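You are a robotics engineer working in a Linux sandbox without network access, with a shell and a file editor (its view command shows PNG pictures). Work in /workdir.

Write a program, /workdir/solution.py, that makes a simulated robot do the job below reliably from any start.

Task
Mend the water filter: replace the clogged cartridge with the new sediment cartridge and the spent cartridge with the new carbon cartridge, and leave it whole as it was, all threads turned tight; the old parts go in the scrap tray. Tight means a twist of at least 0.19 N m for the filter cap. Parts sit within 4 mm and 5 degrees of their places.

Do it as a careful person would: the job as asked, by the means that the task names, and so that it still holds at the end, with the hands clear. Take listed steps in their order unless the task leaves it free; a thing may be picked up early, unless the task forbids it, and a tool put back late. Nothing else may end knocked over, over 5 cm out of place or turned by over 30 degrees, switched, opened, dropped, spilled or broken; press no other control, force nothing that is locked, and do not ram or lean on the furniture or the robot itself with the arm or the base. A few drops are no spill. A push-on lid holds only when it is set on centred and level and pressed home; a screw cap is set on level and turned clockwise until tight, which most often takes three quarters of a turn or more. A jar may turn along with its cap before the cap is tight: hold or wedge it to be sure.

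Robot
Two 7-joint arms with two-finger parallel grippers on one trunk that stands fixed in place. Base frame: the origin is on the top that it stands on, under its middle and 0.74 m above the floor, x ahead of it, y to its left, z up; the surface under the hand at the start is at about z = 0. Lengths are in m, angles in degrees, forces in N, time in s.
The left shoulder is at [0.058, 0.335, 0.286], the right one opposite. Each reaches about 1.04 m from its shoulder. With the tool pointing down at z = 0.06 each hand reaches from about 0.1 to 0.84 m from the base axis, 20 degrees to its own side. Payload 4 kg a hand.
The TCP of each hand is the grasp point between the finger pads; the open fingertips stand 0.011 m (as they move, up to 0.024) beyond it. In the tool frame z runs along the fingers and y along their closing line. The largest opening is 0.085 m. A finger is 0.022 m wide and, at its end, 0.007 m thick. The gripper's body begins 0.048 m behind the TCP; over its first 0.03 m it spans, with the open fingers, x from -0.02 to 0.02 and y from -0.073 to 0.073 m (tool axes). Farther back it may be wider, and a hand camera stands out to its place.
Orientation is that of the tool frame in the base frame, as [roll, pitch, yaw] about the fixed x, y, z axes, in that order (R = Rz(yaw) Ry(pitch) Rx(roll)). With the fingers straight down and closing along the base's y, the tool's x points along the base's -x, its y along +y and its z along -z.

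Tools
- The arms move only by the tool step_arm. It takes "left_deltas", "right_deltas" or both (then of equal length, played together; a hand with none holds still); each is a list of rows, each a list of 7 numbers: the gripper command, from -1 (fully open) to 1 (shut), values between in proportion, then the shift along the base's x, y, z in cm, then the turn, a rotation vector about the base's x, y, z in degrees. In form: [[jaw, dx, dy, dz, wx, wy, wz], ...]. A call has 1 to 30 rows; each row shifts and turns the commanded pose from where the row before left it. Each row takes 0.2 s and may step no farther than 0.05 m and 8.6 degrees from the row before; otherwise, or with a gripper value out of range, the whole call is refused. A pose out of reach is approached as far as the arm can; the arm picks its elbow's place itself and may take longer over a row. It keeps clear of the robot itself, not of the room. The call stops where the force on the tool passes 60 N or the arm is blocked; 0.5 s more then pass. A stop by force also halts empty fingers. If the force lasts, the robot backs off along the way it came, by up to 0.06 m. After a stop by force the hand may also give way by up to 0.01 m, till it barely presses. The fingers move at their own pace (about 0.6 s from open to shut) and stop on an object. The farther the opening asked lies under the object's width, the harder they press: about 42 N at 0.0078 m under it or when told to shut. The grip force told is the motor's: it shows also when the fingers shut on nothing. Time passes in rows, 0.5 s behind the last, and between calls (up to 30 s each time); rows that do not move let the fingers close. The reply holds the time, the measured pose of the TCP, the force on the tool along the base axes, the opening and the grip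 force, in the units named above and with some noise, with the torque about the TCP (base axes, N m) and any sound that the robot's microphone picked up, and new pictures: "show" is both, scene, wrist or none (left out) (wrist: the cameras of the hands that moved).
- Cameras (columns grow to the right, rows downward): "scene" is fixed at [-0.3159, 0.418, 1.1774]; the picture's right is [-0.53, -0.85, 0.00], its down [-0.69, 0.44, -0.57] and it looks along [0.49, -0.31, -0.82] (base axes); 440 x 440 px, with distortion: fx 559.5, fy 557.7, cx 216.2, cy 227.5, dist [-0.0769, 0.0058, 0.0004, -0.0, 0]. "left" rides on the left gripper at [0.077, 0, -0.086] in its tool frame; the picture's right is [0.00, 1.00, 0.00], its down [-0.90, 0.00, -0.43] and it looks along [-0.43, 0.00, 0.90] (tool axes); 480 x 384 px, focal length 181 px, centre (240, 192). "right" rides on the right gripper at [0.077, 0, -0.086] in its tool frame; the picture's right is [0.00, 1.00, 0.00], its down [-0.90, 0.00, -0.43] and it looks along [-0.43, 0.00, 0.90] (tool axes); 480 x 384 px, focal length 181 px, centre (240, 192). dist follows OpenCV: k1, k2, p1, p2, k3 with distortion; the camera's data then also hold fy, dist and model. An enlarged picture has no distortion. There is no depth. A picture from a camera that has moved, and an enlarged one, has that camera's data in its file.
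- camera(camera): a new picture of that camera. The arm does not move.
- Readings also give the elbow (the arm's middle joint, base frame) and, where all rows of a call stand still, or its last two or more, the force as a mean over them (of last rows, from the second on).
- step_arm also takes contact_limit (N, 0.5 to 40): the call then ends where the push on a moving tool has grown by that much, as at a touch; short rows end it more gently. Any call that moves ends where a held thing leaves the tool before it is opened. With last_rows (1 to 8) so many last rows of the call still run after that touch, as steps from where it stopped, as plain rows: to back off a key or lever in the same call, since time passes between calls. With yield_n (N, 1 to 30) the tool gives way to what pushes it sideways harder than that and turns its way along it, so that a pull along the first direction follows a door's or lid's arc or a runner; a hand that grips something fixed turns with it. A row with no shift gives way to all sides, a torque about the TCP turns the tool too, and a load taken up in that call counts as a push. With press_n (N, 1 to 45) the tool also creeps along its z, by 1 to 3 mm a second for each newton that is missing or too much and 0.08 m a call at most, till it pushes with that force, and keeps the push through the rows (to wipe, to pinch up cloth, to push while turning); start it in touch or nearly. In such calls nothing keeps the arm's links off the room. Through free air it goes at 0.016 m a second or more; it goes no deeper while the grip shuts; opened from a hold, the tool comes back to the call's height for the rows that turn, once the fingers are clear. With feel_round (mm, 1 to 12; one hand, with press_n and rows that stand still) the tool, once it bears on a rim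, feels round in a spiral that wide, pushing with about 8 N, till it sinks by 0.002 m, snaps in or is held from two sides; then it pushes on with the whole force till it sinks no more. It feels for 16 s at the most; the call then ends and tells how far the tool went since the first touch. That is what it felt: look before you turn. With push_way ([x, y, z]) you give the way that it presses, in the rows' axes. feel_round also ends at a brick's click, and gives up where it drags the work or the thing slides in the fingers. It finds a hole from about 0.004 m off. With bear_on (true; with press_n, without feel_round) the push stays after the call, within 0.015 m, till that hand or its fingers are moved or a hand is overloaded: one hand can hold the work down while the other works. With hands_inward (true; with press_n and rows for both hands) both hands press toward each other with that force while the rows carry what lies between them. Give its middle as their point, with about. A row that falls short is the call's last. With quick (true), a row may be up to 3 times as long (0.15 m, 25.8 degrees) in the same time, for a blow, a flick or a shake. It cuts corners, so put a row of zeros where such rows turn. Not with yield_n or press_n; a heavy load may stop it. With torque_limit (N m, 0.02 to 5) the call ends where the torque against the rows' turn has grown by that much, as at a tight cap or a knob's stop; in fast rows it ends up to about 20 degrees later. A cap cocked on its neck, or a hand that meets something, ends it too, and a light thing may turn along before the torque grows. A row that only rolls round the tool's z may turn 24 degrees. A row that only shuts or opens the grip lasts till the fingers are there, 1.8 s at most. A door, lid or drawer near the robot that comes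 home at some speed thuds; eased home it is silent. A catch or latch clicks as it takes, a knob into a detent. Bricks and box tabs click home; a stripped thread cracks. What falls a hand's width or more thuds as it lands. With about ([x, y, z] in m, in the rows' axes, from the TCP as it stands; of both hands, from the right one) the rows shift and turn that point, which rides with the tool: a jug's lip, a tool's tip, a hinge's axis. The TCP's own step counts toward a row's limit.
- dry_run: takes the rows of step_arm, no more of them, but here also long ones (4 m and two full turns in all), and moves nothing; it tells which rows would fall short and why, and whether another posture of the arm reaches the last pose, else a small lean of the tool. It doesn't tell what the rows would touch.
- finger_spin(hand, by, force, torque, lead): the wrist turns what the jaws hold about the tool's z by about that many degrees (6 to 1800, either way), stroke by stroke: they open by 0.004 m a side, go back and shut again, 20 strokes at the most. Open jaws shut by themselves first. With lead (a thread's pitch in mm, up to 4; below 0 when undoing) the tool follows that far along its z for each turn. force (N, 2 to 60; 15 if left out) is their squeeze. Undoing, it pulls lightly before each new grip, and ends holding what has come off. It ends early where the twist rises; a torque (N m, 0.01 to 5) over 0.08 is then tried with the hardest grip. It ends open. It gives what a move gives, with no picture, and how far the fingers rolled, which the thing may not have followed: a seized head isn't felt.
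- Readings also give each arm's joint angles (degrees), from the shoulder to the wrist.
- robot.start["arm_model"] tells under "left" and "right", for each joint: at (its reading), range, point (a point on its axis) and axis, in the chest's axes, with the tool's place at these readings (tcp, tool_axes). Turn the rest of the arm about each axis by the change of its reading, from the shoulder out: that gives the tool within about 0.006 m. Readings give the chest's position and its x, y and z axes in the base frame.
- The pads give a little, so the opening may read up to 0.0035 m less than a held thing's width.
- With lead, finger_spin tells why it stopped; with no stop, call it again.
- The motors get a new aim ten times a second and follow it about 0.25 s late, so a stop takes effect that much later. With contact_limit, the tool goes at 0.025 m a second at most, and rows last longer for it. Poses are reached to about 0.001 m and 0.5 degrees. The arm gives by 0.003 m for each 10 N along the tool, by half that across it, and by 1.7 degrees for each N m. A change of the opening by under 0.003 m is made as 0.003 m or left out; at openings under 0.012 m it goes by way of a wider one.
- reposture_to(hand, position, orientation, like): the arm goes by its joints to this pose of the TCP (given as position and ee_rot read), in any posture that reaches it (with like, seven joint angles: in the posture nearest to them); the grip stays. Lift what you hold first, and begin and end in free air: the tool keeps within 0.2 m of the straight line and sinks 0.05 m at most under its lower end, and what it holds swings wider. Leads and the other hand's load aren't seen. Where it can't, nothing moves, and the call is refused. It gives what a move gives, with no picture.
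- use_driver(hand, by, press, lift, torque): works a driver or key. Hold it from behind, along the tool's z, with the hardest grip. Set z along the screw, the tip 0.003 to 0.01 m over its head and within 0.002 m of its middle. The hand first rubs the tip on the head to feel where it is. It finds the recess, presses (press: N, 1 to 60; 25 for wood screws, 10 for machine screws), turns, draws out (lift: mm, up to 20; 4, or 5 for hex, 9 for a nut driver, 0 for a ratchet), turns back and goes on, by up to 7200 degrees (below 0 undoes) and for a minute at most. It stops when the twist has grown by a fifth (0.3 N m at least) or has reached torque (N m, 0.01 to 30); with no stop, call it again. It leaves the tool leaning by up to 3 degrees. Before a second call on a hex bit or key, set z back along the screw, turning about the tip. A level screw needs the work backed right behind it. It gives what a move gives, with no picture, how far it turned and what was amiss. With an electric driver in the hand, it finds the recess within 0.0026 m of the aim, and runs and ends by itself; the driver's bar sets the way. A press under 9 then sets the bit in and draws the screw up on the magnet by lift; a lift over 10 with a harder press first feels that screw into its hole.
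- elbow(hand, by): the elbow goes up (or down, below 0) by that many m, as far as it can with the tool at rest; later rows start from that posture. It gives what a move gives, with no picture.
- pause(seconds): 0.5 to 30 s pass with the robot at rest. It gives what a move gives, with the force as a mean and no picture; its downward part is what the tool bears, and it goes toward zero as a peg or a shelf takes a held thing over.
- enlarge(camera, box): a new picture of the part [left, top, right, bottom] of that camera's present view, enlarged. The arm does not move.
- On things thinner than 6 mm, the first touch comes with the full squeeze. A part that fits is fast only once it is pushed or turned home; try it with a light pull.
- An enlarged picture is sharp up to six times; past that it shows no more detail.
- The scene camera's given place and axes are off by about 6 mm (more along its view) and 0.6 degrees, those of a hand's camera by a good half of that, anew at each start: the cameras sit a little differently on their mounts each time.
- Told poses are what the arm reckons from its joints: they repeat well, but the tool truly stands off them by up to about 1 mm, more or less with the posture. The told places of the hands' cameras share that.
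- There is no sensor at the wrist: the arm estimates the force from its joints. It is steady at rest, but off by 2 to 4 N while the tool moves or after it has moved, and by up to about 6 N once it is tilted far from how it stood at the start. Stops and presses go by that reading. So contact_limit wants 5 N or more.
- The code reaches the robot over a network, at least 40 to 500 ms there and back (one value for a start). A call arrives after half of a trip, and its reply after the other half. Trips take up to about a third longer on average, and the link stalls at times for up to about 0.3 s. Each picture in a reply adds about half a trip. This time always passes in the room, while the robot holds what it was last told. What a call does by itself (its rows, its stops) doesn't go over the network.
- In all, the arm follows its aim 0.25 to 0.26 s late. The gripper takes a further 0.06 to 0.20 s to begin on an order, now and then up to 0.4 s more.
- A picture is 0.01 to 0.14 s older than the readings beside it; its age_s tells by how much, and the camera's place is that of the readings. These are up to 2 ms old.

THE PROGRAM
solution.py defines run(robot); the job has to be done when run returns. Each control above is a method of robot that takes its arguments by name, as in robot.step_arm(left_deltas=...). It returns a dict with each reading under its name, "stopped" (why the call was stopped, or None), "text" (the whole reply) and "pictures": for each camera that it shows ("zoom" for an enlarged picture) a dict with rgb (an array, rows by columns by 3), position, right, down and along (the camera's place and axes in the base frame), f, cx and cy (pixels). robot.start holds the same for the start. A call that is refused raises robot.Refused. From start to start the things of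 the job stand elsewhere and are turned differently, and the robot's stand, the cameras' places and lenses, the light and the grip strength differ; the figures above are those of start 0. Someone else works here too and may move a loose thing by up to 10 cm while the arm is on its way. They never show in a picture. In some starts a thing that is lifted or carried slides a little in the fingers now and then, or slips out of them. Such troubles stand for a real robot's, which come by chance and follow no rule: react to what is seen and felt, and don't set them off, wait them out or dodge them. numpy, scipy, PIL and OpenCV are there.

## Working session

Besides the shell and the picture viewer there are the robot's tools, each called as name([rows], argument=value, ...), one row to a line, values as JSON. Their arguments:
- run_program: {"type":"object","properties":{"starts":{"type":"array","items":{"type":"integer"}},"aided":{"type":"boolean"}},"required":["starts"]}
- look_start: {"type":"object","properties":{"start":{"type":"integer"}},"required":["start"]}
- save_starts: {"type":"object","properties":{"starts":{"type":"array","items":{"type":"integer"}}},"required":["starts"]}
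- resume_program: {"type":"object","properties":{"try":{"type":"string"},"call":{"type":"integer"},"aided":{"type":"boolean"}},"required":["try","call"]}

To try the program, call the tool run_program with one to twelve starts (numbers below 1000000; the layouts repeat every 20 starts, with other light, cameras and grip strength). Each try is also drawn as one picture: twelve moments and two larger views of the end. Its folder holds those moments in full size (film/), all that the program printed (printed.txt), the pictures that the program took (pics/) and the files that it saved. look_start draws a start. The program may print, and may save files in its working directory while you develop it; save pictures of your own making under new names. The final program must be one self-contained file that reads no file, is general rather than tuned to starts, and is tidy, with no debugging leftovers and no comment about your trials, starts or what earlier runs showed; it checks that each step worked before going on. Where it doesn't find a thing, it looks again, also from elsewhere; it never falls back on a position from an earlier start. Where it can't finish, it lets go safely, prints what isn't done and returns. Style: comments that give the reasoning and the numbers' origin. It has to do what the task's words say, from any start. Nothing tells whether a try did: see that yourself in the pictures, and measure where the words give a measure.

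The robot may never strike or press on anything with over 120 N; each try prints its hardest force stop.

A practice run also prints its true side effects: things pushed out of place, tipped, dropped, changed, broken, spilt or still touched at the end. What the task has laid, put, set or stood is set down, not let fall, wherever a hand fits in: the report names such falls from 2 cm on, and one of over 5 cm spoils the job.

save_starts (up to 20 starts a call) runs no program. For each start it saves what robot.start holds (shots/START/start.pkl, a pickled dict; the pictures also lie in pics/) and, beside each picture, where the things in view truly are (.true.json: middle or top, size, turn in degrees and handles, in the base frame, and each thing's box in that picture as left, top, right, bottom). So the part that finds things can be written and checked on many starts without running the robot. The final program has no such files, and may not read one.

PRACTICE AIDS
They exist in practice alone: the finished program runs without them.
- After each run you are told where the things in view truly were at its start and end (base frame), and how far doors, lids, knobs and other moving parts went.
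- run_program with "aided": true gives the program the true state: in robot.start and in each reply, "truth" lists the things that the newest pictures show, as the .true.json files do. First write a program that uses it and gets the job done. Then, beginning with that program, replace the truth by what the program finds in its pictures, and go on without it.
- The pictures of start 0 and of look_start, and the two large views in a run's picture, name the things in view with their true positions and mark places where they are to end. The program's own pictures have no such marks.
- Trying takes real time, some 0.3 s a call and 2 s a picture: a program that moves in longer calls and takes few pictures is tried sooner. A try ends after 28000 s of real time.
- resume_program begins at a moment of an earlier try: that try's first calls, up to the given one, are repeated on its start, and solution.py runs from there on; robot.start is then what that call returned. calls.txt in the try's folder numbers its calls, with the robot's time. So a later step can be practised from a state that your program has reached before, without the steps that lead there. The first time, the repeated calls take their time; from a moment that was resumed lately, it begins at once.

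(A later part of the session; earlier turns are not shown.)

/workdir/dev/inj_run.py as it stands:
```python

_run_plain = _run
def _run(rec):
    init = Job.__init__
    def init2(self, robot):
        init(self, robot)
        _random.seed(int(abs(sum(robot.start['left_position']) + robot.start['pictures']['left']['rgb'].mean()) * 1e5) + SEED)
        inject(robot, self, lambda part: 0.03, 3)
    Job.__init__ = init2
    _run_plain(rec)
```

run_program(starts=[1,3,5,6,8,10,11,13,14,18], aided=true)

```text
start 1: the program ran to its end; ended at 903 s after 491 calls; force stops 0; side effects: none; picture: runs/022_start1/film.png
truly, at the start (base frame, m): sediment cartridge middle [0.237, 0.006, 0.063], turned -35.0 degrees; carbon cartridge middle [0.59, 0.193, 0.063], turned 39.0 degrees; filter cap middle [0.355, 0.008, 0.146], turned -90.0 degrees; filter cap middle [0.355, -0.108, 0.146], turned -90.0 degrees; clogged cartridge middle [0.355, 0.008, 0.101], turned -90.0 degrees; spent cartridge middle [0.355, -0.108, 0.101], turned -90.0 degrees; scrap tray top [0.345, -0.34, 0.004], turned -90.0 degrees; leaflet middle [0.588, -0.146, 0.133], turned -90.0 degrees; scrap tray middle [0.345, -0.34, 0.018], turned -90.0 degrees; water filter middle [0.383, -0.041, 0.068], turned -90.0 degrees
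truly, at the end (base frame, m): sediment cartridge middle [0.356, 0.009, 0.101], turned -49.0 degrees; carbon cartridge middle [0.355, -0.108, 0.101], turned 0.0 degrees; filter cap middle [0.355, 0.008, 0.146], turned 179.0 degrees; filter cap middle [0.355, -0.108, 0.146], turned 166.0 degrees; clogged cartridge middle [0.389, -0.393, 0.067], turned -149.0 degrees; spent cartridge middle [0.391, -0.294, 0.067], turned -138.0 degrees; scrap tray top [0.345, -0.34, 0.004], turned -90.0 degrees
INJECT second cap [ 0.35 -0.11  0.17]
INJECT second cap [ 0.28 -0.1   0.24]
 280.1 #143 heard thud, thud
 282.6 #145 Trying to take off the second cap: the second cap slipped out of the fingers.
INJECT spent cartridge [ 0.36 -0.11  0.21]
 360.2 #204 Trying to scrap the spent cartridge: the spent cartridge slipped out of the fingers.
The filter is mended.
end  903.5 #491

start 3: the program ran to its end; ended at 673 s after 377 calls; force stops 0; side effects: none; picture: runs/022_start3/film.png
truly, at the start (base frame, m): sediment cartridge middle [0.195, 0.134, 0.063], turned -111.0 degrees; carbon cartridge middle [0.334, 0.245, 0.063], turned 86.0 degrees; filter cap middle [0.305, 0.108, 0.146], turned -90.0 degrees; filter cap middle [0.305, -0.008, 0.146], turned -90.0 degrees; clogged cartridge middle [0.305, 0.108, 0.101], turned -90.0 degrees; spent cartridge middle [0.305, -0.008, 0.101], turned -90.0 degrees; scrap tray top [0.295, -0.24, 0.004], turned -90.0 degrees; water filter middle [0.333, 0.059, 0.068], turned -90.0 degrees; leaflet middle [0.582, 0.057, 0.133], turned -98.0 degrees; scrap tray middle [0.295, -0.24, 0.018], turned -90.0 degrees
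truly, at the end (base frame, m): sediment cartridge middle [0.305, 0.109, 0.101], turned -125.0 degrees; carbon cartridge middle [0.306, -0.009, 0.101], turned 52.0 degrees; filter cap middle [0.305, 0.108, 0.146], turned 106.0 degrees; filter cap middle [0.305, -0.008, 0.146], turned -180.0 degrees; clogged cartridge middle [0.341, -0.284, 0.067], turned -140.0 degrees; spent cartridge middle [0.34, -0.194, 0.067], turned -116.0 degrees
 323.3 #189 Trying to put in the sediment cartridge: the sediment cartridge slipped out of the fingers.
 403.7 #255 Trying to screw on the first cap: the first cap is not where it was.
The filter is mended.
end  672.6 #377

start 5: the program ran to its end; ended at 697 s after 351 calls; force stops 0; side effects: none; picture: runs/022_start5/film.png
truly, at the start (base frame, m): sediment cartridge middle [0.393, 0.311, 0.063], turned 78.0 degrees; carbon cartridge middle [0.218, 0.269, 0.063], turned 137.0 degrees; filter cap middle [0.255, 0.058, 0.146], turned -90.0 degrees; filter cap middle [0.255, -0.058, 0.146], turned -90.0 degrees; clogged cartridge middle [0.255, 0.058, 0.101], turned -90.0 degrees; spent cartridge middle [0.255, -0.058, 0.101], turned -90.0 degrees; scrap tray top [0.245, -0.29, 0.004], turned -90.0 degrees; leaflet middle [0.534, -0.041, 0.133], turned -99.0 degrees; water filter middle [0.283, 0.009, 0.068], turned -90.0 degrees; scrap tray middle [0.245, -0.29, 0.018], turned -90.0 degrees
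truly, at the end (base frame, m): sediment cartridge middle [0.256, 0.057, 0.101], turned 25.0 degrees; carbon cartridge middle [0.253, -0.058, 0.101], turned 94.0 degrees; filter cap middle [0.257, 0.058, 0.146], turned 176.0 degrees; filter cap middle [0.252, -0.058, 0.146], turned 178.0 degrees; clogged cartridge middle [0.294, -0.334, 0.067], turned -153.0 degrees; spent cartridge middle [0.291, -0.246, 0.067], turned -124.0 degrees; scrap tray top [0.245, -0.29, 0.004], turned -90.0 degrees
The filter is mended.
end  696.5 #351

start 6: the program ran to its end; ended at 676 s after 372 calls; force stops 0; side effects: none; picture: runs/022_start6/film.png
truly, at the start (base frame, m): sediment cartridge middle [0.193, 0.145, 0.063], turned -26.0 degrees; carbon cartridge middle [0.348, 0.16, 0.063], turned 59.0 degrees; filter cap middle [0.305, 0.008, 0.146], turned -90.0 degrees; filter cap middle [0.305, -0.108, 0.146], turned -90.0 degrees; clogged cartridge middle [0.305, 0.008, 0.101], turned -90.0 degrees; spent cartridge middle [0.305, -0.108, 0.101], turned -90.0 degrees; scrap tray top [0.295, -0.34, 0.004], turned -90.0 degrees; scrap tray middle [0.295, -0.34, 0.018], turned -90.0 degrees; leaflet middle [0.582, -0.045, 0.133], turned -96.0 degrees; water filter middle [0.333, -0.041, 0.068], turned -90.0 degrees
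truly, at the end (base frame, m): sediment cartridge middle [0.305, 0.008, 0.101], turned -46.0 degrees; carbon cartridge middle [0.304, -0.108, 0.101], turned 42.0 degrees; filter cap middle [0.304, 0.008, 0.146], turned 161.0 degrees; filter cap middle [0.304, -0.108, 0.146], turned 177.0 degrees; clogged cartridge middle [0.345, -0.38, 0.067], turned -153.0 degrees; spent cartridge middle [0.343, -0.291, 0.067], turned -124.0 degrees; scrap tray top [0.295, -0.34, 0.004], turned -90.0 degrees
 405.6 #245 Trying to screw on the first cap: the first cap is not where it was.
The filter is mended.
end  675.5 #372

start 8: the program ran to its end; ended at 682 s after 388 calls; force stops 0; side effects: none; picture: runs/022_start8/film.png
truly, at the start (base frame, m): sediment cartridge middle [0.235, 0.088, 0.063], turned 22.0 degrees; carbon cartridge middle [0.191, 0.275, 0.063], turned -90.0 degrees; filter cap middle [0.355, 0.058, 0.146], turned -90.0 degrees; filter cap middle [0.355, -0.058, 0.146], turned -90.0 degrees; clogged cartridge middle [0.355, 0.058, 0.101], turned -90.0 degrees; spent cartridge middle [0.355, -0.058, 0.101], turned -90.0 degrees; scrap tray top [0.345, -0.29, 0.004], turned -90.0 degrees; scrap tray middle [0.345, -0.29, 0.018], turned -90.0 degrees; water filter middle [0.383, 0.009, 0.068], turned -90.0 degrees; leaflet middle [0.625, 0.13, 0.133], turned -100.0 degrees
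truly, at the end (base frame, m): sediment cartridge middle [0.355, 0.045, 0.101], turned 24.0 degrees; carbon cartridge middle [0.354, -0.071, 0.101], turned -115.0 degrees; filter cap middle [0.355, 0.045, 0.146], turned 176.0 degrees; filter cap middle [0.354, -0.071, 0.146], turned -161.0 degrees; clogged cartridge middle [0.392, -0.336, 0.067], turned -143.0 degrees; spent cartridge middle [0.393, -0.246, 0.067], turned -118.0 degrees; scrap tray top [0.345, -0.29, 0.004], turned -90.0 degrees
INJECT first cap [0.4  0.22 0.02]
INJECT second cap [ 0.2  -0.06  0.04]
 209.2 #109 Trying to take off the second cap: the second cap did not come to rest.
INJECT second cap [ 0.35 -0.06  0.18]
 524.6 #311 Trying to screw on the second cap: the second cap did not come to rest.
The filter is mended.
end  681.8 #388

start 10: the program ran to its end; ended at 754 s after 430 calls; force stops 0; side effects: none; picture: runs/022_start10/film.png
truly, at the start (base frame, m): sediment cartridge middle [0.21, -0.026, 0.063], turned 138.0 degrees; carbon cartridge middle [0.466, 0.167, 0.063], turned -24.0 degrees; filter cap middle [0.355, -0.042, 0.146], turned -90.0 degrees; filter cap middle [0.355, -0.158, 0.146], turned -90.0 degrees; clogged cartridge middle [0.355, -0.042, 0.101], turned -90.0 degrees; spent cartridge middle [0.355, -0.158, 0.101], turned -90.0 degrees; scrap tray top [0.345, -0.39, 0.004], turned -90.0 degrees; leaflet middle [0.647, -0.034, 0.133], turned -91.0 degrees; scrap tray middle [0.345, -0.39, 0.018], turned -90.0 degrees; water filter middle [0.383, -0.091, 0.068], turned -90.0 degrees
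truly, at the end (base frame, m): sediment cartridge middle [0.354, -0.044, 0.101], turned 119.0 degrees; carbon cartridge middle [0.356, -0.16, 0.101], turned 129.0 degrees; filter cap middle [0.355, -0.044, 0.146], turned -92.0 degrees; filter cap middle [0.541, -0.34, 0.023], turned 146.0 degrees; clogged cartridge middle [0.387, -0.443, 0.067], turned -152.0 degrees; spent cartridge middle [0.391, -0.343, 0.067], turned -122.0 degrees; scrap tray top [0.345, -0.39, 0.004], turned -90.0 degrees
INJECT carbon cartridge [0.47 0.17 0.32]
 374.7 #220 heard thud
 377.1 #222 Trying to put in the carbon cartridge: the carbon cartridge slipped out of the fingers.
INJECT first cap [0.32 0.12 0.19]
 516.2 #311 heard thud
 518.8 #313 Trying to screw on the first cap: the first cap slipped out of the fingers.
 734.5 #417 Trying to screw on the second cap: no hand can get at the second cap.
 737.2 #419 Trying to screw on the second cap: no hand can get at the second cap.
 738.0 #420 Trying to screw on the second cap: no hand can get at the second cap.
 738.9 #421 Trying to screw on the second cap: no hand can get at the second cap.
 739.7 #422 Trying to screw on the second cap: no hand can get at the second cap.
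 740.5 #423 Trying to screw on the second cap: no hand can get at the second cap.
 741.4 #424 Trying to screw on the second cap: no hand can get at the second cap.
 742.2 #425 Trying to screw on the second cap: no hand can get at the second cap.
 743.1 #426 Trying to screw on the second cap: no hand can get at the second cap.
 743.9 #427 Trying to screw on the second cap: no hand can get at the second cap.
Not done: screw on the second cap, check the scrap tray, take the hands away.
end  754.2 #430

start 11: the program ran to its end; ended at 437 s after 234 calls; force stops 0; side effects: none; picture: runs/022_start11/film.png
truly, at the start (base frame, m): sediment cartridge middle [0.424, 0.225, 0.063], turned -40.0 degrees; carbon cartridge middle [0.254, 0.234, 0.063], turned 154.0 degrees; filter cap middle [0.355, 0.058, 0.146], turned -90.0 degrees; filter cap middle [0.355, -0.058, 0.146], turned -90.0 degrees; clogged cartridge middle [0.355, 0.058, 0.101], turned -90.0 degrees; spent cartridge middle [0.355, -0.058, 0.101], turned -90.0 degrees; scrap tray top [0.345, -0.29, 0.004], turned -90.0 degrees; leaflet middle [0.659, 0.063, 0.133], turned -92.0 degrees; water filter middle [0.383, 0.009, 0.068], turned -90.0 degrees; scrap tray middle [0.345, -0.29, 0.018], turned -90.0 degrees
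truly, at the end (base frame, m): sediment cartridge middle [0.158, -0.047, 0.019], turned 160.0 degrees; carbon cartridge middle [0.254, 0.234, 0.063], turned 154.0 degrees; filter cap middle [0.198, 0.06, 0.023], turned 159.0 degrees; filter cap middle [0.204, -0.062, 0.023], turned 135.0 degrees; clogged cartridge middle [0.39, -0.331, 0.067], turned -142.0 degrees; spent cartridge middle [0.391, -0.241, 0.067], turned -116.0 degrees; scrap tray top [0.345, -0.29, 0.004], turned -90.0 degrees
INJECT first cap [0.35 0.06 0.17]
INJECT second cap [ 0.2  -0.06  0.06]
INJECT sediment cartridge [0.35 0.06 0.32]
 403.2 #210 heard thud
 404.8 #211 Trying to put in the sediment cartridge: the sediment cartridge slipped out of the fingers.
 419.0 #223 Trying to put in the sediment cartridge: no hand can get at the sediment cartridge.
 422.0 #224 Trying to put in the sediment cartridge: no hand can get at the sediment cartridge.
 423.0 #225 Trying to put in the sediment cartridge: no hand can get at the sediment cartridge.
 424.1 #226 Trying to put in the sediment cartridge: no hand can get at the sediment cartridge.
 425.1 #227 Trying to put in the sediment cartridge: no hand can get at the sediment cartridge.
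 426.1 #228 Trying to put in the sediment cartridge: no hand can get at the sediment cartridge.
 427.1 #229 Trying to put in the sediment cartridge: no hand can get at the sediment cartridge.
 428.2 #230 Trying to put in the sediment cartridge: no hand can get at the sediment cartridge.
 429.2 #231 Trying to put in the sediment cartridge: no hand can get at the sediment cartridge.
Not done: put in the sediment cartridge, put in the carbon cartridge, screw on the first cap, screw on the second cap, check the scrap tray, take the hands away.
end  436.5 #234

start 13: the program ran to its end; ended at 649 s after 341 calls; force stops 0; side effects: filter unit was pushed out of place; picture: runs/022_start13/film.png
truly, at the start (base frame, m): sediment cartridge middle [0.222, 0.069, 0.063], turned -132.0 degrees; carbon cartridge middle [0.393, 0.255, 0.063], turned 67.0 degrees; filter cap middle [0.355, 0.058, 0.146], turned -90.0 degrees; filter cap middle [0.355, -0.058, 0.146], turned -90.0 degrees; clogged cartridge middle [0.355, 0.058, 0.101], turned -90.0 degrees; spent cartridge middle [0.355, -0.058, 0.101], turned -90.0 degrees; scrap tray top [0.345, -0.29, 0.004], turned -90.0 degrees; leaflet middle [0.631, -0.083, 0.133], turned -82.0 degrees; water filter middle [0.383, 0.009, 0.068], turned -90.0 degrees; scrap tray middle [0.345, -0.29, 0.018], turned -90.0 degrees
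truly, at the end (base frame, m): sediment cartridge middle [0.272, 0.402, 0.101], turned -12.0 degrees; carbon cartridge middle [0.385, 0.426, 0.101], turned 124.0 degrees; filter cap middle [0.272, 0.402, 0.155], turned -125.0 degrees; filter cap middle [0.506, 0.221, 0.023], turned -129.0 degrees; clogged cartridge middle [0.39, -0.335, 0.067], turned -143.0 degrees; spent cartridge middle [0.39, -0.246, 0.067], turned -118.0 degrees; scrap tray top [0.345, -0.29, 0.004], turned -90.0 degrees; water filter middle [0.314, 0.44, 0.068], turned 11.0 degrees
INJECT second cap [0.5  0.22 0.02]
 241.6 #107 Trying to take off the second cap: the second cap did not come to rest.
INJECT first cap [0.35 0.06 0.17]
 492.8 #252 Trying to screw on the first cap: the first cap did not come to rest.
Trying to screw on the first cap: there is no free place for the first cap.
Trying to screw on the first cap: there is no free place for the first cap.
Trying to screw on the first cap: there is no free place for the first cap.
Trying to screw on the first cap: there is no free place for the first cap.
Trying to screw on the first cap: there is no free place for the first cap.
Trying to screw on the first cap: there is no free place for the first cap.
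Trying to screw on the first cap: there is no free place for the first cap.
Trying to screw on the first cap: there is no free place for the first cap.
Trying to screw on the first cap: there is no free place for the first cap.
INJECT first cap [0.35 0.43 0.24]
 639.5 #335 Trying to put down what is held: the first cap slipped out of the fingers.
Not done: screw on the first cap, screw on the second cap, check the scrap tray, take the hands away.
end  648.5 #341

start 14: the program ran to its end; ended at 795 s after 367 calls; force stops 0; side effects: none; picture: runs/022_start14/film.png
truly, at the start (base frame, m): sediment cartridge middle [0.45, 0.128, 0.063], turned -104.0 degrees; carbon cartridge middle [0.062, 0.133, 0.063], turned 56.0 degrees; filter cap middle [0.305, 0.008, 0.146], turned -90.0 degrees; filter cap middle [0.305, -0.108, 0.146], turned -90.0 degrees; clogged cartridge middle [0.305, 0.008, 0.101], turned -90.0 degrees; spent cartridge middle [0.305, -0.108, 0.101], turned -90.0 degrees; scrap tray top [0.295, -0.34, 0.004], turned -90.0 degrees; water filter middle [0.333, -0.041, 0.068], turned -90.0 degrees; leaflet middle [0.586, -0.156, 0.133], turned -98.0 degrees; scrap tray middle [0.295, -0.34, 0.018], turned -90.0 degrees
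truly, at the end (base frame, m): sediment cartridge middle [0.305, 0.008, 0.101], turned -99.0 degrees; carbon cartridge middle [0.305, -0.108, 0.101], turned 9.0 degrees; filter cap middle [0.305, 0.008, 0.146], turned -69.0 degrees; filter cap middle [0.305, -0.108, 0.146], turned -147.0 degrees; clogged cartridge middle [0.34, -0.382, 0.067], turned -153.0 degrees; spent cartridge middle [0.339, -0.293, 0.067], turned -124.0 degrees; scrap tray top [0.295, -0.34, 0.004], turned -90.0 degrees
 626.6 #297 Trying to screw on the second cap: the fingers met something on their way to the second cap.
The filter is mended.
end  795.1 #367

start 18: the program ran to its end; ended at 838 s after 393 calls; force stops 0; side effects: none; picture: runs/022_start18/film.png
truly, at the start (base frame, m): sediment cartridge middle [0.231, 0.421, 0.063], turned 142.0 degrees; carbon cartridge middle [0.28, 0.289, 0.063], turned 15.0 degrees; filter cap middle [0.255, 0.158, 0.146], turned -90.0 degrees; filter cap middle [0.255, 0.042, 0.146], turned -90.0 degrees; clogged cartridge middle [0.255, 0.158, 0.101], turned -90.0 degrees; spent cartridge middle [0.255, 0.042, 0.101], turned -90.0 degrees; scrap tray top [0.245, -0.19, 0.004], turned -90.0 degrees; leaflet middle [0.482, -0.003, 0.133], turned -90.0 degrees; water filter middle [0.283, 0.109, 0.068], turned -90.0 degrees; scrap tray middle [0.245, -0.19, 0.018], turned -90.0 degrees
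truly, at the end (base frame, m): sediment cartridge middle [0.253, 0.157, 0.101], turned 73.0 degrees; carbon cartridge middle [0.256, 0.04, 0.101], turned -30.0 degrees; filter cap middle [0.254, 0.157, 0.146], turned -141.0 degrees; filter cap middle [0.255, 0.041, 0.146], turned 111.0 degrees; clogged cartridge middle [0.288, -0.142, 0.067], turned -113.0 degrees; spent cartridge middle [0.198, -0.147, 0.067], turned -104.0 degrees; scrap tray top [0.245, -0.19, 0.004], turned -90.0 degrees
INJECT first cap [0.4  0.3  0.05]
 181.9 #77 Trying to take off the first cap: the first cap did not come to rest.
INJECT second cap [0.45 0.23 0.27]
 278.8 #120 heard thud
 281.9 #122 Trying to take off the second cap: the second cap slipped out of the fingers.
INJECT spent cartridge [0.26 0.04 0.32]
 380.0 #183 heard thud
 382.9 #185 Trying to scrap the spent cartridge: the spent cartridge slipped out of the fingers.
The filter is mended.
end  837.4 #393
```

```bash
cd /workdir && ls && cat build.sh && cat dev/build_inj.sh && wc -l src/*.py && cat src/d_job.py
```

```text
__pycache__
build.sh
core.py
dev
list.py
pics
runs
shots
solution.py
src
start0
#!/bin/bash
# ./build.sh        -> final solution.py ;  ./build.sh dev -> with recorder and trace
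cd /workdir
cat src/a_vision.py src/b_arm.py src/c_bench.py src/d_job.py > core.py
if [ "$1" = dev ]; then cat core.py dev/rec.py dev/trace.py > solution.py; else cp core.py solution.py; fi
python -m py_compile solution.py && wc -l core.py
#!/bin/bash
cd /workdir; ./build.sh dev; echo "SEED = $1" >> solution.py; cat dev/inject.py dev/inj_run.py >> solution.py; python -m py_compile solution.py
  488 src/a_vision.py
  259 src/b_arm.py
  202 src/c_bench.py
  638 src/d_job.py
 1587 total
# --------------------------------------------------------------------------------------------------------------- job

STROKE = 282            # twelve rows of 23.5 degrees, within the wrist's range
TIGHT = 0.4             # N m: twice the twist asked for, as the wrist's estimate of it is rough
LOOKOUT = 0.38          # a height over everything; a picture from there takes in 0.45 by 1.1 m
VIEWPOINTS = [(0.28, 0.15), (0.28, -0.15), (0.35, 0.42), (0.35, -0.42), (0.5, 0.2), (0.5, -0.2), (0.18, 0.0),
              (0.2, 0.56), (0.2, -0.56)]
TURNS = [0] + [side * angle for angle in range(20, 121, 20) for side in (1, -1)]    # of the wrist, the least first

Way = namedtuple('Way', 'arm pose opening')


def carrying_height(part):
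    """The TCP's height at which the fingers and their load pass over the housings."""
    return 0.32 if part and not part.is_cap else 0.24


def just_clear(part):
    """An opening that leaves 7 mm on each side of the part."""
    return 2 * part.radius + 0.014


def grasp_pose(part, axes):
    """A standing cap is taken just over its middle, a cartridge by the end that stands out of a housing. What lies is
    taken square on, high enough for the fingers to clear the table, and by a leaning hand at the same places."""
    if not part.lying:
        return Pose(part.centre + (0.006 if part.is_cap else part.half - 0.002) * UP, axes)
    across = np.cross(UP, part.axis)
    axes = turn(swing(axes[:, 1], np.sign(across @ axes[:, 1]) * across)) @ axes
    toward_wrist = -(part.axis @ axes[:, 2]) * part.axis    # about 0.7 long at the full lean
    point = part.centre + (0.009 if part.is_cap else 0.068) * toward_wrist
    return Pose(point + max(0, FINGER_REACH + 0.002 - part.radius) * UP, axes)


def tilt_left(part, axes):
    """How far from upright the part has to be put down from this grasp."""
    return abs(resting(part.axis_in(axes))[0])


def serves(arm, places):
    """Whether the arm can lower a part onto one of these places."""
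    return any(all(arm.reaches(Pose(at_height(place, z), tool_axes(arm.heading(place)))) for z in (0.125, 0.32))
               for place in places)


class Job:
    def __init__(self, robot):
        self.robot = robot
        self.bench = Bench()
        self.arms = [Arm(robot, 'left'), Arm(robot, 'right')]
        self.homes = [0, 1]     # the housings of the clogged and of the spent cartridge
        self.searches = 0
        self.chosen, self.troubled = [], []     # the ways that were chosen, and those that ended in trouble

    # Getting about

    def cross(self, arm, goal):
        """Straight up, across at the lowest height that clears everything by 2 cm, and straight down. It may pass
        the mast and the wall about as closely as it does at its ends. Tells whether there was such a way."""
        columns = self.bench.columns(arm.held)
        for height in np.arange(carrying_height(arm.held), 0.5, 0.03):
            start, end = (level_with(pose, max(pose.position[2], height)) for pose in (arm.aim, goal))
            swept = [arm.spheres(pose, arm.opening) for pose in arm.path(start, end, 0.03)]
            sides = [self.bench.room_at_sides(spheres) for spheres in swept]
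            if (arm.reaches(end, most_roll=160) and min(sides) > min(0.025, sides[0], sides[-1]) - 0.005
                    and gaps(np.vstack(swept), np.vstack([columns, ROBOT[:1]])).min() > 0.02):
                arm.move(start)
                arm.move(end, step=0.03 if arm.held else 0.045)
                arm.move(goal)
                return True
        return False

    def go(self, arm, goal):
        """Directly, or else with 6 cm more room to the wall at its ends and by the open middle of its own side."""
        middle = np.array([0.35, 0.25 * arm.sign, LOOKOUT])
        first, last = (Pose(pose.position - [0.06, 0, 0], pose.axes) for pose in (arm.aim, goal))
        detours = [level_with(pose, max(pose.position[2], carrying_height(arm.held)))
                   for pose in (first, Pose(middle, tool_axes(arm.heading(middle))), last)]
        while not self.cross(arm, goal):
            if not detours:
                raise Trouble(f'the {arm.side} arm has no free way')
            self.cross(arm, detours.pop(0))

    def straighten(self, arm, outward):
        """Takes the hand to 0.4 m from its shoulder, turned so far to its own side, and there the arm into its plainest
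        posture: the elbow up and nothing wound."""
        yaw = float(arm.sign * outward)
        place = at_height(arm.shoulder + turn(yaw * UP) @ [0.4, 0, 0], LOOKOUT)
        self.go(arm, Pose(place, tool_axes(yaw)))
        arm.command('reposture_to', position=place.tolist(), orientation=[180, 0, yaw],
                    like=[-outward, 12, 0, 78, 0, 90, 0])

    def unwind(self, arm):
        """On the side that takes the first joint away from its end."""
        self.straighten(arm, 35 if arm.winding > 0 else -35)

    def park(self, arm):
        """Out of the other arm's way."""
        if not arm.parked:
            if arm.needs_unwinding:
                self.unwind(arm)
            self.straighten(arm, 52)
            arm.parked = True

    def travel(self, arm, goal):
        for other in self.arms:
            if other is not arm:
                self.park(other)
        if not arm.needs_unwinding:
            self.go(arm, goal)
        if arm.needs_unwinding:
            self.unwind(arm)
            self.go(arm, goal)

    def choose(self, ways, part=None, loaded=False):
        """The first of these ways that leaves the hand 2 cm of room, or else the one with the most, or None. The arm
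        has to reach it from above. A way that has ended in trouble before is the last resort."""
        columns = np.vstack([self.bench.columns(part), ROBOT])
        best, most = None, -0.002       # the spheres and columns are a little larger than the things
        for way in ways:
            arm, pose, opening = way
            if not (arm.reaches(pose) and arm.reaches(level_with(pose, max(pose.position[2], carrying_height(part))))):
                continue
            hand = arm.spheres(pose, opening) if loaded else hand_spheres(pose, opening)
            # The housing that the hand works at is no obstacle, nor is the plate round it.
            worked_at = (apart(columns, pose.position) < 0.045) & (pose.position[2] > NECK_TOP)
            room = min(gaps(hand, columns[~worked_at]).min(), self.bench.room_at_sides(hand))
            if any(arm is old.arm and apart(pose.position, old.pose.position) < 0.01
                   and np.allclose(pose.axes, old.pose.axes, atol=0.1) for old in self.troubled):
                room = min(room, 0)
            if room > most:
                best, most = way, room
            if room > 0.02:
                break
        self.chosen = [best] if best else []
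        return best

    def effort(self, arm, place):
        """In degrees of the wrist's turn: one for each centimetre of reach, and 20 for changing arms."""
        return 100 * apart(place, arm.shoulder) + 20 * arm.parked

    # Looking

    def look(self, arm, skipped=None):
        view = arm.view()
        self.bench.update(view, [skipped, *(other.held for other in self.arms)])
        return view

    def look_round(self, things, near=None):
        """From one viewpoint after another, till these things are seen. Each search begins with another turn of
        the camera, so that a wrong find is not made twice."""
        places = VIEWPOINTS if near is None else sorted([near[:2], *VIEWPOINTS], key=partial(apart, near))
        self.searches += 1
        for yaw, place in product(np.roll([70, -70, 0], self.searches), places):
            if not any(thing.lost for thing in things):
                return
            arms = sorted(self.arms, key=lambda arm: self.effort(arm, place))
            way = self.choose(Way(arm, Pose(at_height(place, LOOKOUT), tool_axes(yaw)), WIDE_OPEN) for arm in arms)
            if way:
                self.travel(way.arm, way.pose)
                self.look(way.arm)

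    def locate(self, thing, last):
        if thing.lost:
            self.look_round([thing], last)
        if thing.lost:
            raise Trouble(f'the {thing.name} is not to be seen')

    def find(self, part):
        """Makes sure that it is known where the part is and how it rests."""
        bench = self.bench
        self.locate(bench.filter, bench.filter.pose)
        last = part.centre
        for number in bench.housings_under(part) if part.lost and last is not None else []:
            part.centre = at_height(bench.housing(number), CAP_SET_ON if part.is_cap else SEATED)
            part.axis, part.housing, part.lost = UP, number, False
            with suppress(Trouble):
                self.hover(part)
                return
            part.centre, part.housing, part.lost = last, None, True
        self.locate(part, last)
        if not part.measured:
            self.examine(part)

    def examine(self, part):
        """Takes a close look at a part whose colours alone have been seen, or that has just been let go."""
        arms = sorted(self.arms, key=lambda arm: self.effort(arm, part.centre))
        place = at_height(part.centre, carrying_height(None))
        way = self.choose((Way(arm, Pose(place, tool_axes(arm.heading(place) + by, lean)), WIDE_OPEN)
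                           for lean, arm, by in product(LEANS, arms, TURNS)), part)
        if not way:
            part.lost = True
            raise Trouble(f'no hand can get at the {part.name}')
        self.travel(way.arm, way.pose)
        if part.housing is not None:
            self.sight(way.arm, part)
            return
        wide = self.look(way.arm)
        zoom = way.arm.enlarge(wide, ring(part.centre, UP, part.half + part.radius + 0.03, 12)[0])
        self.bench.examine(part, wide, zoom)
        if part.lost:
            raise Trouble(f'the {part.name} is not where it seemed to be')

    def sight(self, arm, part, rise=0.0003):
        """Measures a part that the hand is over. Its height is known to about `rise`. Returns the height seen."""
        expected, housed = part.centre, part.housing is not None
        wide = self.look(arm, part)
        if apart(part.centre, expected) > 0.025:
            raise Trouble('the filter is not where it was')
        quality, centre, axis = part.fit(arm.enlarge(wide, part.surround(0.018)), 0.014, rise)
        if quality < GOOD_FIT:
            if housed and part.measured:
                self.bench.filter.lost = True
            else:
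                part.housing, part.lost, part.measured = None, True, False
            raise Trouble(f'the {part.name} is not where it was')
        # A cartridge has play in its housing, a cap has next to none.
        if housed and (part.is_cap or apart(centre, self.bench.housing(part.housing)) > 0.004):
            self.bench.fix_housing(part.housing, centre)
        part.settle(centre, axis)
        return centre[2]

    def check_grip(self, arm, wide):
        """Measures whether the held part has slid or swung between the pads. The jaws leave it no other way."""
        part, tool, closing = arm.held, arm.pose.position, arm.pose.axes[:, 1]
        zoom, fits = arm.enlarge(wide, part.surround(0.015)), []
        for swings, tilt in (([0], 0), (span(9, 1.5), 2)):
            steps = offsets(np.arange(-16, 7) * 0.0015, span(0.003, 0.0015), swings)
            swung = turn(steps[:, 2:] * closing)
            centres = tool + swung @ (part.centre - tool) + steps[:, :1] * UP + steps[:, 1:2] * np.cross(UP, closing)
            fits.append(zoom.fit(part.outline, centres, swung @ part.axis, (0.002,) * 3, tilt))
        # A swing has to explain the picture clearly better, and under 2.5 mm is within what the picture can tell.
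        has_swung = fits[1][0] > fits[0][0] + 0.1
        quality, centre, axis = fits[1] if has_swung else fits[0]
        if quality > GOOD_FIT and (has_swung or np.linalg.norm(centre - part.centre) > 0.0025):
            part.centre, part.axis = centre, axis
            arm.hold(part)

    def sight_mouth(self, arm, number, wide):
        mouth = ring(at_height(self.bench.housing(number), NECK_TOP), UP, COLLAR_RADIUS + 0.016, 12)[0]
        if not self.bench.measure_mouth(number, arm.enlarge(wide, mouth), arm.held):
            self.bench.filter.lost = True
            raise Trouble('the housing is not where it was')

    # Taking

    def grasps(self, part, destinations=()):
        """The ways to take a part, the best first. A lean is worse than any turn of the wrist; worse still is an arm
        that has to hand the part on, and worst a grasp that cannot set it upright."""
        ways = []
        for arm in self.arms:
            heading = arm.heading(part.centre)
            effort = sum(self.effort(arm, place) for place in [part.centre, *destinations[:1]])
            effort += 450 * (not serves(arm, destinations))
            turns = wrapped(bearing(part.axis) - heading + np.array([0, 180])) if part.lying else TURNS
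            for by, lean in product(turns, LEANS):
                pose = grasp_pose(part, tool_axes(heading + by, lean))
                cost = effort + abs(by) + 10 * abs(lean) + 12 * tilt_left(part, pose.axes)
                ways += [(cost, Way(arm, pose, WIDE_OPEN)), (cost + 140, Way(arm, pose, just_clear(part)))]
        return [way for _, way in sorted(ways, key=lambda pair: pair[0])]

    def hover(self, part, ways=None):
        """Brings a hand over the part, turned as it will take it, and measures the part. Returns the way chosen."""
        way = self.choose(ways or self.grasps(part), part)
        if not way:
            raise Trouble(f'no hand can get at the {part.name}')
        # At 0.19 the fingers are over anything that stands on the table.
        self.travel(way.arm, level_with(way.pose, max(way.pose.position[2] + 0.06, 0.19)))
        self.sight(way.arm, part)
        return way

    def reach_for(self, part, ways):
        """Brings open fingers round the part. Returns the arm."""
        arm, grasp, opening = self.hover(part, ways)
        grasp = grasp_pose(part, grasp.axes)
        arm.open_to(opening)
        arm.move(level_with(grasp, arm.aim.position[2]))
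        # It feels its way for as long as a finger may land on the part.
< truncated lines 305-362 >
...poses
                           if arm.reaches(pose) and self.can_be_righted(arm, pose)), arm.held, loaded=True)
        if not way:
            raise Trouble(f'there is no place for the {arm.held.name}')
        position, axes = way.pose
        back = -0.035 * np.cross(UP, axes[:, 1])
        hover = Pose(at_height(position + back, carrying_height(arm.held)), axes)
        self.travel(arm, hover if arm.reaches(hover) else level_with(way.pose, hover.position[2]))
        return position + axes @ arm.grip[0]

    @staticmethod
    def lower(arm, centre, clear):
        """Lowers the held part till it touches, slowly from `clear` over its place. Returns how much too high it is."""
        pose = arm.placing(centre, yaw_and_lean(arm.aim.axes)[0])
        arm.move(level_with(pose, arm.aim.position[2]))
        arm.move(raised(pose, clear))
        if not arm.feel(-clear - 0.008, step=0.005 if clear > 0.1 else 0.003):
            raise Trouble(f'the {arm.held.name} did not come to rest')
        return arm.held.centre[2] - centre[2]

    @staticmethod
    def withdraw(arm):
        """Opens the fingers no more than they need, till they are over the things."""
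        if not arm.asked_opening:
            arm.open_to(arm.opening + 0.015)
        arm.move(level_with(arm.aim, max(arm.aim.position[2], carrying_height(None))))
        arm.open_to(WIDE_OPEN)

    def release(self, arm, height, housing=None):
        """Lets go of a part that rests with its middle at this height, and sees from above that it has stayed."""
        part, arm.held = arm.held, None
        part.centre = place = at_height(part.centre, height)
        part.settle(place, part.axis)
        part.housing, part.measured = housing, False
        self.withdraw(arm)
        self.find(part)
        if np.linalg.norm(part.centre - place) > 0.02:
            raise Trouble(f'the {part.name} did not stay where it was put')

    def set_down(self, arm, places, ground):
        """Puts the held part on the first of places() that is still free when it is seen from above."""
        part = arm.held
        for _ in range(4):
            up = (part.radius if abs(resting(arm.grip[1])[0]) == 90 else part.half) * UP
            centre = self.carry(arm, places() + up)
            wide = self.look(arm)
            wide.cover(part.columns(), 0.004)
            share, seen = wide.share((ground,), disc(centre - up, part.radius + 0.012))
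            if (share > 0.8 or seen < 0.2) and np.any(apart(places(), centre) < 0.012):
                self.check_grip(arm, wide)
                # It may yet slide in the fingers, by 25 mm at the most. What holds it up sooner is not the ground.
                if self.lower(arm, centre, 0.03) < 0.027:
                    self.release(arm, centre[2])
                    return
            self.troubled += self.chosen
        raise Trouble(f'there is no free place for the {part.name}')

    def set_aside(self, arm, destinations=None):
        """On the table, best where an arm can take it on to a destination. If none is given, that is where it is."""
        destinations = [arm.aim.position] if destinations is None else destinations
        takers = [other for other in self.arms if serves(other, destinations)] or self.arms

        def places():
            free = self.bench.free_places(arm.held, destinations[0])
            return free[np.argsort([not any(serves(it, [place]) for it in takers) for place in free], kind='stable')]
        self.set_down(arm, places, 'wood')

    def seat(self, part, number):
        """Puts a cartridge into a housing or a cap onto it."""
        arm = self.fetch(part, [self.bench.housing(number)])
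        # How high its middle is to be, what it passes first, and how much higher it may stop: a cartridge that
        # has slid down in the fingers meets its seat early, but a cap 3 mm too high is on the neck's rim.
        height, first, slack = (CAP_SET_ON, SEATED_TOP, 0.003) if part.is_cap else (SEATED, NECK_TOP, 0.015)
        for _ in range(4):
            centre = self.carry(arm, [at_height(self.bench.housing(number), height)])
            wide = self.look(arm)
            if apart(self.bench.housing(number), centre) > 0.01:
                continue
            self.check_grip(arm, wide)
            self.sight_mouth(arm, number, wide)
            centre = at_height(self.bench.housing(number), height)
            if self.lower(arm, centre, first + part.half - height + 0.02) < slack:
                self.release(arm, height, number)
                return
            self.troubled += self.chosen
        raise Trouble(f'the {part.name} does not go into its place')

    # Threads

    def reach_to_turn(self, cap, angle):
        """Brings open fingers round a cap, with the wrist ready to turn by this angle. Returns the arm."""
        arms = sorted(self.arms, key=lambda arm: self.effort(arm, cap.centre))
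        return self.reach_for(cap, [Way(arm, grasp_pose(cap, tool_axes(arm.heading(cap.centre) - angle / 2)), WIDE_OPEN)
                                    for arm in arms])

    @staticmethod
    def turn_back(arm, cap, angle):
        arm.open_to(just_clear(cap))
        if arm.roll(angle, grasp_pose(cap, arm.aim.axes).position[2] - arm.aim.position[2]):
            raise Trouble(f'the hand cannot turn round the {cap.name}')

    def unscrew(self, cap):
        """Ends with the cap in a hand, which follows the thread's rise so as not to lift the filter."""
        arm = self.reach_to_turn(cap, STROKE)
        housing, rise = cap.housing, PITCH * STROKE / 360
        for _ in range(8):
            self.squeeze(arm, cap)
            if arm.roll(STROKE, rise):
                raise Trouble(f'the {cap.name} does not turn')
            cap.centre = cap.centre + rise * UP
            if cap.centre[2] > CAP_SET_ON:
                arm.hold(cap)
                if not arm.feel(0.004, limit=7, step=0.002):    # a light pull, half the filter's weight
                    arm.move(raised(arm.aim, 0.045), step=0.01)
                    return arm
                arm.held, cap.housing, cap.centre = None, housing, at_height(cap.centre, CAP_SET_ON)
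            self.turn_back(arm, cap, -STROKE)
        raise Trouble(f'the {cap.name} does not come off')

    def screw_down(self, cap):
        """Long strokes under a light press bring it to 100 degrees short of home, short ones from there to tight."""
        arm = self.reach_to_turn(cap, -STROKE)
        left = (cap.centre[2] - CAP_HOME) / PITCH * 360 - 100
        while left > 0:
            angle = min(left, STROKE)
            self.squeeze(arm, cap)
            # The wrist's estimate wanders by 0.25 N m in a fast turn, so the limit is well over that.
            stopped = arm.roll(-angle, press_n=5, torque_limit=0.7)
            cap.centre, left = cap.centre - PITCH * angle / 360 * UP, 0 if stopped else left - angle
            if left:
                self.turn_back(arm, cap, angle)
        spins = (arm.command('finger_spin', by=300, force=15, torque=TIGHT, lead=1000 * PITCH) for _ in range(4))
        tight = any('rose to the torque' in (reply['stopped'] or '') for reply in spins)
        arm.open_to(WIDE_OPEN)
        arm.move(raised(arm.aim, 0.06))
        # A cap that is cocked on its thread gets tight too, but up to 9 mm too high.
        cap.centre = at_height(cap.centre, CAP_HOME)
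        height = self.sight(arm, cap, rise=0.008)
        cap.centre = at_height(cap.centre, np.clip(height, CAP_HOME, CAP_SET_ON))
        if not tight or height > CAP_HOME + 0.004:
            self.take_off(cap)
            raise Trouble(f'the {cap.name} did not get both tight and home')

    # The steps. Each goes on from whatever state it finds.

    def survey(self):
        bench = self.bench
        for arm in self.arms:
            bench.update(View(self.robot.start['pictures'][arm.side], arm.mount, arm.opening))
        self.look_round(bench.fixtures + bench.new)
        for thing in [bench.filter, bench.tray] + bench.new:
            self.locate(thing, None)

    def calibrate(self, arm):
        """The camera's told place is off by more than the parts' play. Seen from three sides and two heights, a
        closed cap has to stay in one place, and that gives the camera's true one."""
        bench = self.bench
        self.locate(bench.filter, bench.filter.pose)
        cap = min(bench.caps, key=lambda cap: (not serves(arm, [cap.centre]), apart(cap.centre, arm.shoulder)))
        arm.mount, sightings = np.zeros(6), []
        for turned, height in ((100, 0.33), (-20, 0.21), (-140, 0.21)):
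            self.travel(arm, Pose(at_height(cap.centre, height), tool_axes(arm.heading(cap.centre) + turned)))
            wide = self.look(arm)
            wide.cover(ROBOT, 0)
            bench.fix_housing(cap.housing, cap.search(wide, *cap.nearby(0.03, 0.004))[1])
            zoom = arm.enlarge(wide, cap.surround(0.015))
            quality, centre, _ = zoom.fit(cap.outline, *cap.nearby(0.008, 0.001, 0.012), (0.004, 0.004, 0.006))
            if quality < GOOD_FIT:
                bench.filter.lost = True
                raise Trouble(f'the {cap.name} is not where it was')
            sightings.append((zoom, centre))
        arm.mount, place = camera_mount(sightings)
        bench.fix_housing(cap.housing, place)

    def take_off(self, cap):
        self.find(cap)
        if cap.housing is not None:
            self.set_aside(self.unscrew(cap))

    def tell_apart(self):
        """The clogged cartridge is brown and the spent one olive: the redder top is the clogged one's."""
        redness = []
        for part in self.bench.old:
            self.find(part)
            view = self.hover(part, self.grasps(part, self.bench.tray_places())).arm.view()
            top = ring(at_height(part.centre, SEATED_TOP), UP, (HOLE_RADIUS + CARTRIDGE_RADIUS) / 2, 24)[0]
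            redness.append(np.median(view.sample(view.tints, view.project(top))[0][:, 0]))
        if abs(redness[0] - redness[1]) < 0.1:      # they differ by about 0.26
            raise Trouble('the old cartridges look alike')
        if redness[0] < redness[1]:
            clogged, spent = self.bench.old
            clogged.housing, spent.housing, clogged.centre, spent.centre = 1, 0, spent.centre, clogged.centre
            self.homes.reverse()

    def scrap(self, part):
        bench = self.bench
        self.locate(bench.tray, bench.tray.pose)
        self.find(part)
        if part.housing is not None or not bench.in_tray(part.centre):
            arm = self.fetch(part, bench.tray_places())
            try:
                self.set_down(arm, bench.tray_places, 'red')
            except Trouble:
                bench.tray.lost = True      # it may have been moved
                raise

    def put_in(self, part):
        number = self.homes[self.bench.new.index(part)]
        self.find(part)
        if part.housing != number:
            self.seat(part, number)

    def put_on(self, cap):
        self.find(cap)
        if cap.centre[2] > CAP_SET_ON - 0.001:      # it has dropped onto a housing, maybe askew
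            self.take_off(cap)
        if cap.housing is None:
            self.seat(cap, self.bench.caps.index(cap))
        self.screw_down(cap)

    def inspect(self):
        """The old cartridges are the only loose things left, and so the only ones that may have gone astray."""
        for part in self.bench.old:
            part.measured = False
            self.scrap(part)

    def clear_away(self):
        for arm in self.arms:
            self.park(arm)

    def steps(self):
        bench = self.bench
        return [('find the things', self.survey),
                *((f'calibrate the {arm.side} camera', partial(self.calibrate, arm)) for arm in self.arms[::-1]),
                *((f'measure the {part.name}', partial(self.find, part)) for part in bench.new),
                *((f'take off the {cap.name}', partial(self.take_off, cap)) for cap in bench.caps),
                ('tell the old cartridges apart', self.tell_apart),
                *((f'scrap the {part.name}', partial(self.scrap, part)) for part in bench.old),
                *((f'put in the {part.name}', partial(self.put_in, part)) for part in bench.new),
                *((f'screw on the {cap.name}', partial(self.put_on, cap)) for cap in bench.caps),
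                ('check the scrap tray', self.inspect),
                ('take the hands away', self.clear_away)]

    def back_off(self):
        """After trouble: ends with both hands empty, open and over the things."""
        for arm in self.arms:
            if arm.held:
                self.set_aside(arm)
            elif not arm.parked:
                self.withdraw(arm)

    def let_go(self):
        """Where there is no better place for a held part, it is put on whatever is under it."""
        for arm in self.arms:
            if arm.held:
                arm.feel(FINGER_REACH - arm.aim.position[2], step=0.005)
                arm.held = None
        self.back_off()

    def attempt(self, name, step, tries=10):
        for count in range(tries):
            try:
                if count:
                    self.back_off()
                step()
                return True
            except (Trouble, self.robot.Refused) as trouble:
                print(f'Trying to {name}: {trouble}.')
                self.troubled += self.chosen
        return False


def camera_mount(sightings):
    """The camera's shift and turn, and the cap's place, that best explain where views without them saw a closed cap."""
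    def misses(numbers):
        # The mount is off by about 4 mm and 0.4 degrees. A fit is good to 0.4 mm across its view and 1.5 mm along it.
        result = [numbers[:6] / np.repeat([0.004, 0.4], 3)]
        for view, centre in sightings:
            seen = (centre - view.eye) @ view.axes
            told = (at_height(numbers[6:], CAP_HOME) - view.eye) @ view.axes
            miss = (told - numbers[:3]) @ turn(numbers[3:6]) - seen
            along = dot(miss, unit(seen))
            result += [(miss - along * unit(seen)) / 0.0004, along / 0.0015]
        return np.concatenate(result)

    best = least_squares(misses, np.append(np.zeros(6), sightings[-1][1][:2]), x_scale='jac')
    if best.cost > 15:      # half the sum of squares; it is about 4 if nothing has moved
        raise Trouble('the filter has moved between the pictures')
    return best.x[:6], best.x[6:]


def run(robot):
    job = Job(robot)
    steps = job.steps()
    for done, (name, step) in enumerate(steps):
        if not job.attempt(name, step):
            if not job.attempt('put down what is held', job.back_off, 2):
                with suppress(Trouble, robot.Refused):
                    job.let_go()
            job.attempt('take the hands away', job.clear_away, 2)
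            print('Not done: ' + ', '.join(name for name, _ in steps[done:]) + '.')
            return
    print('The filter is mended.')
```

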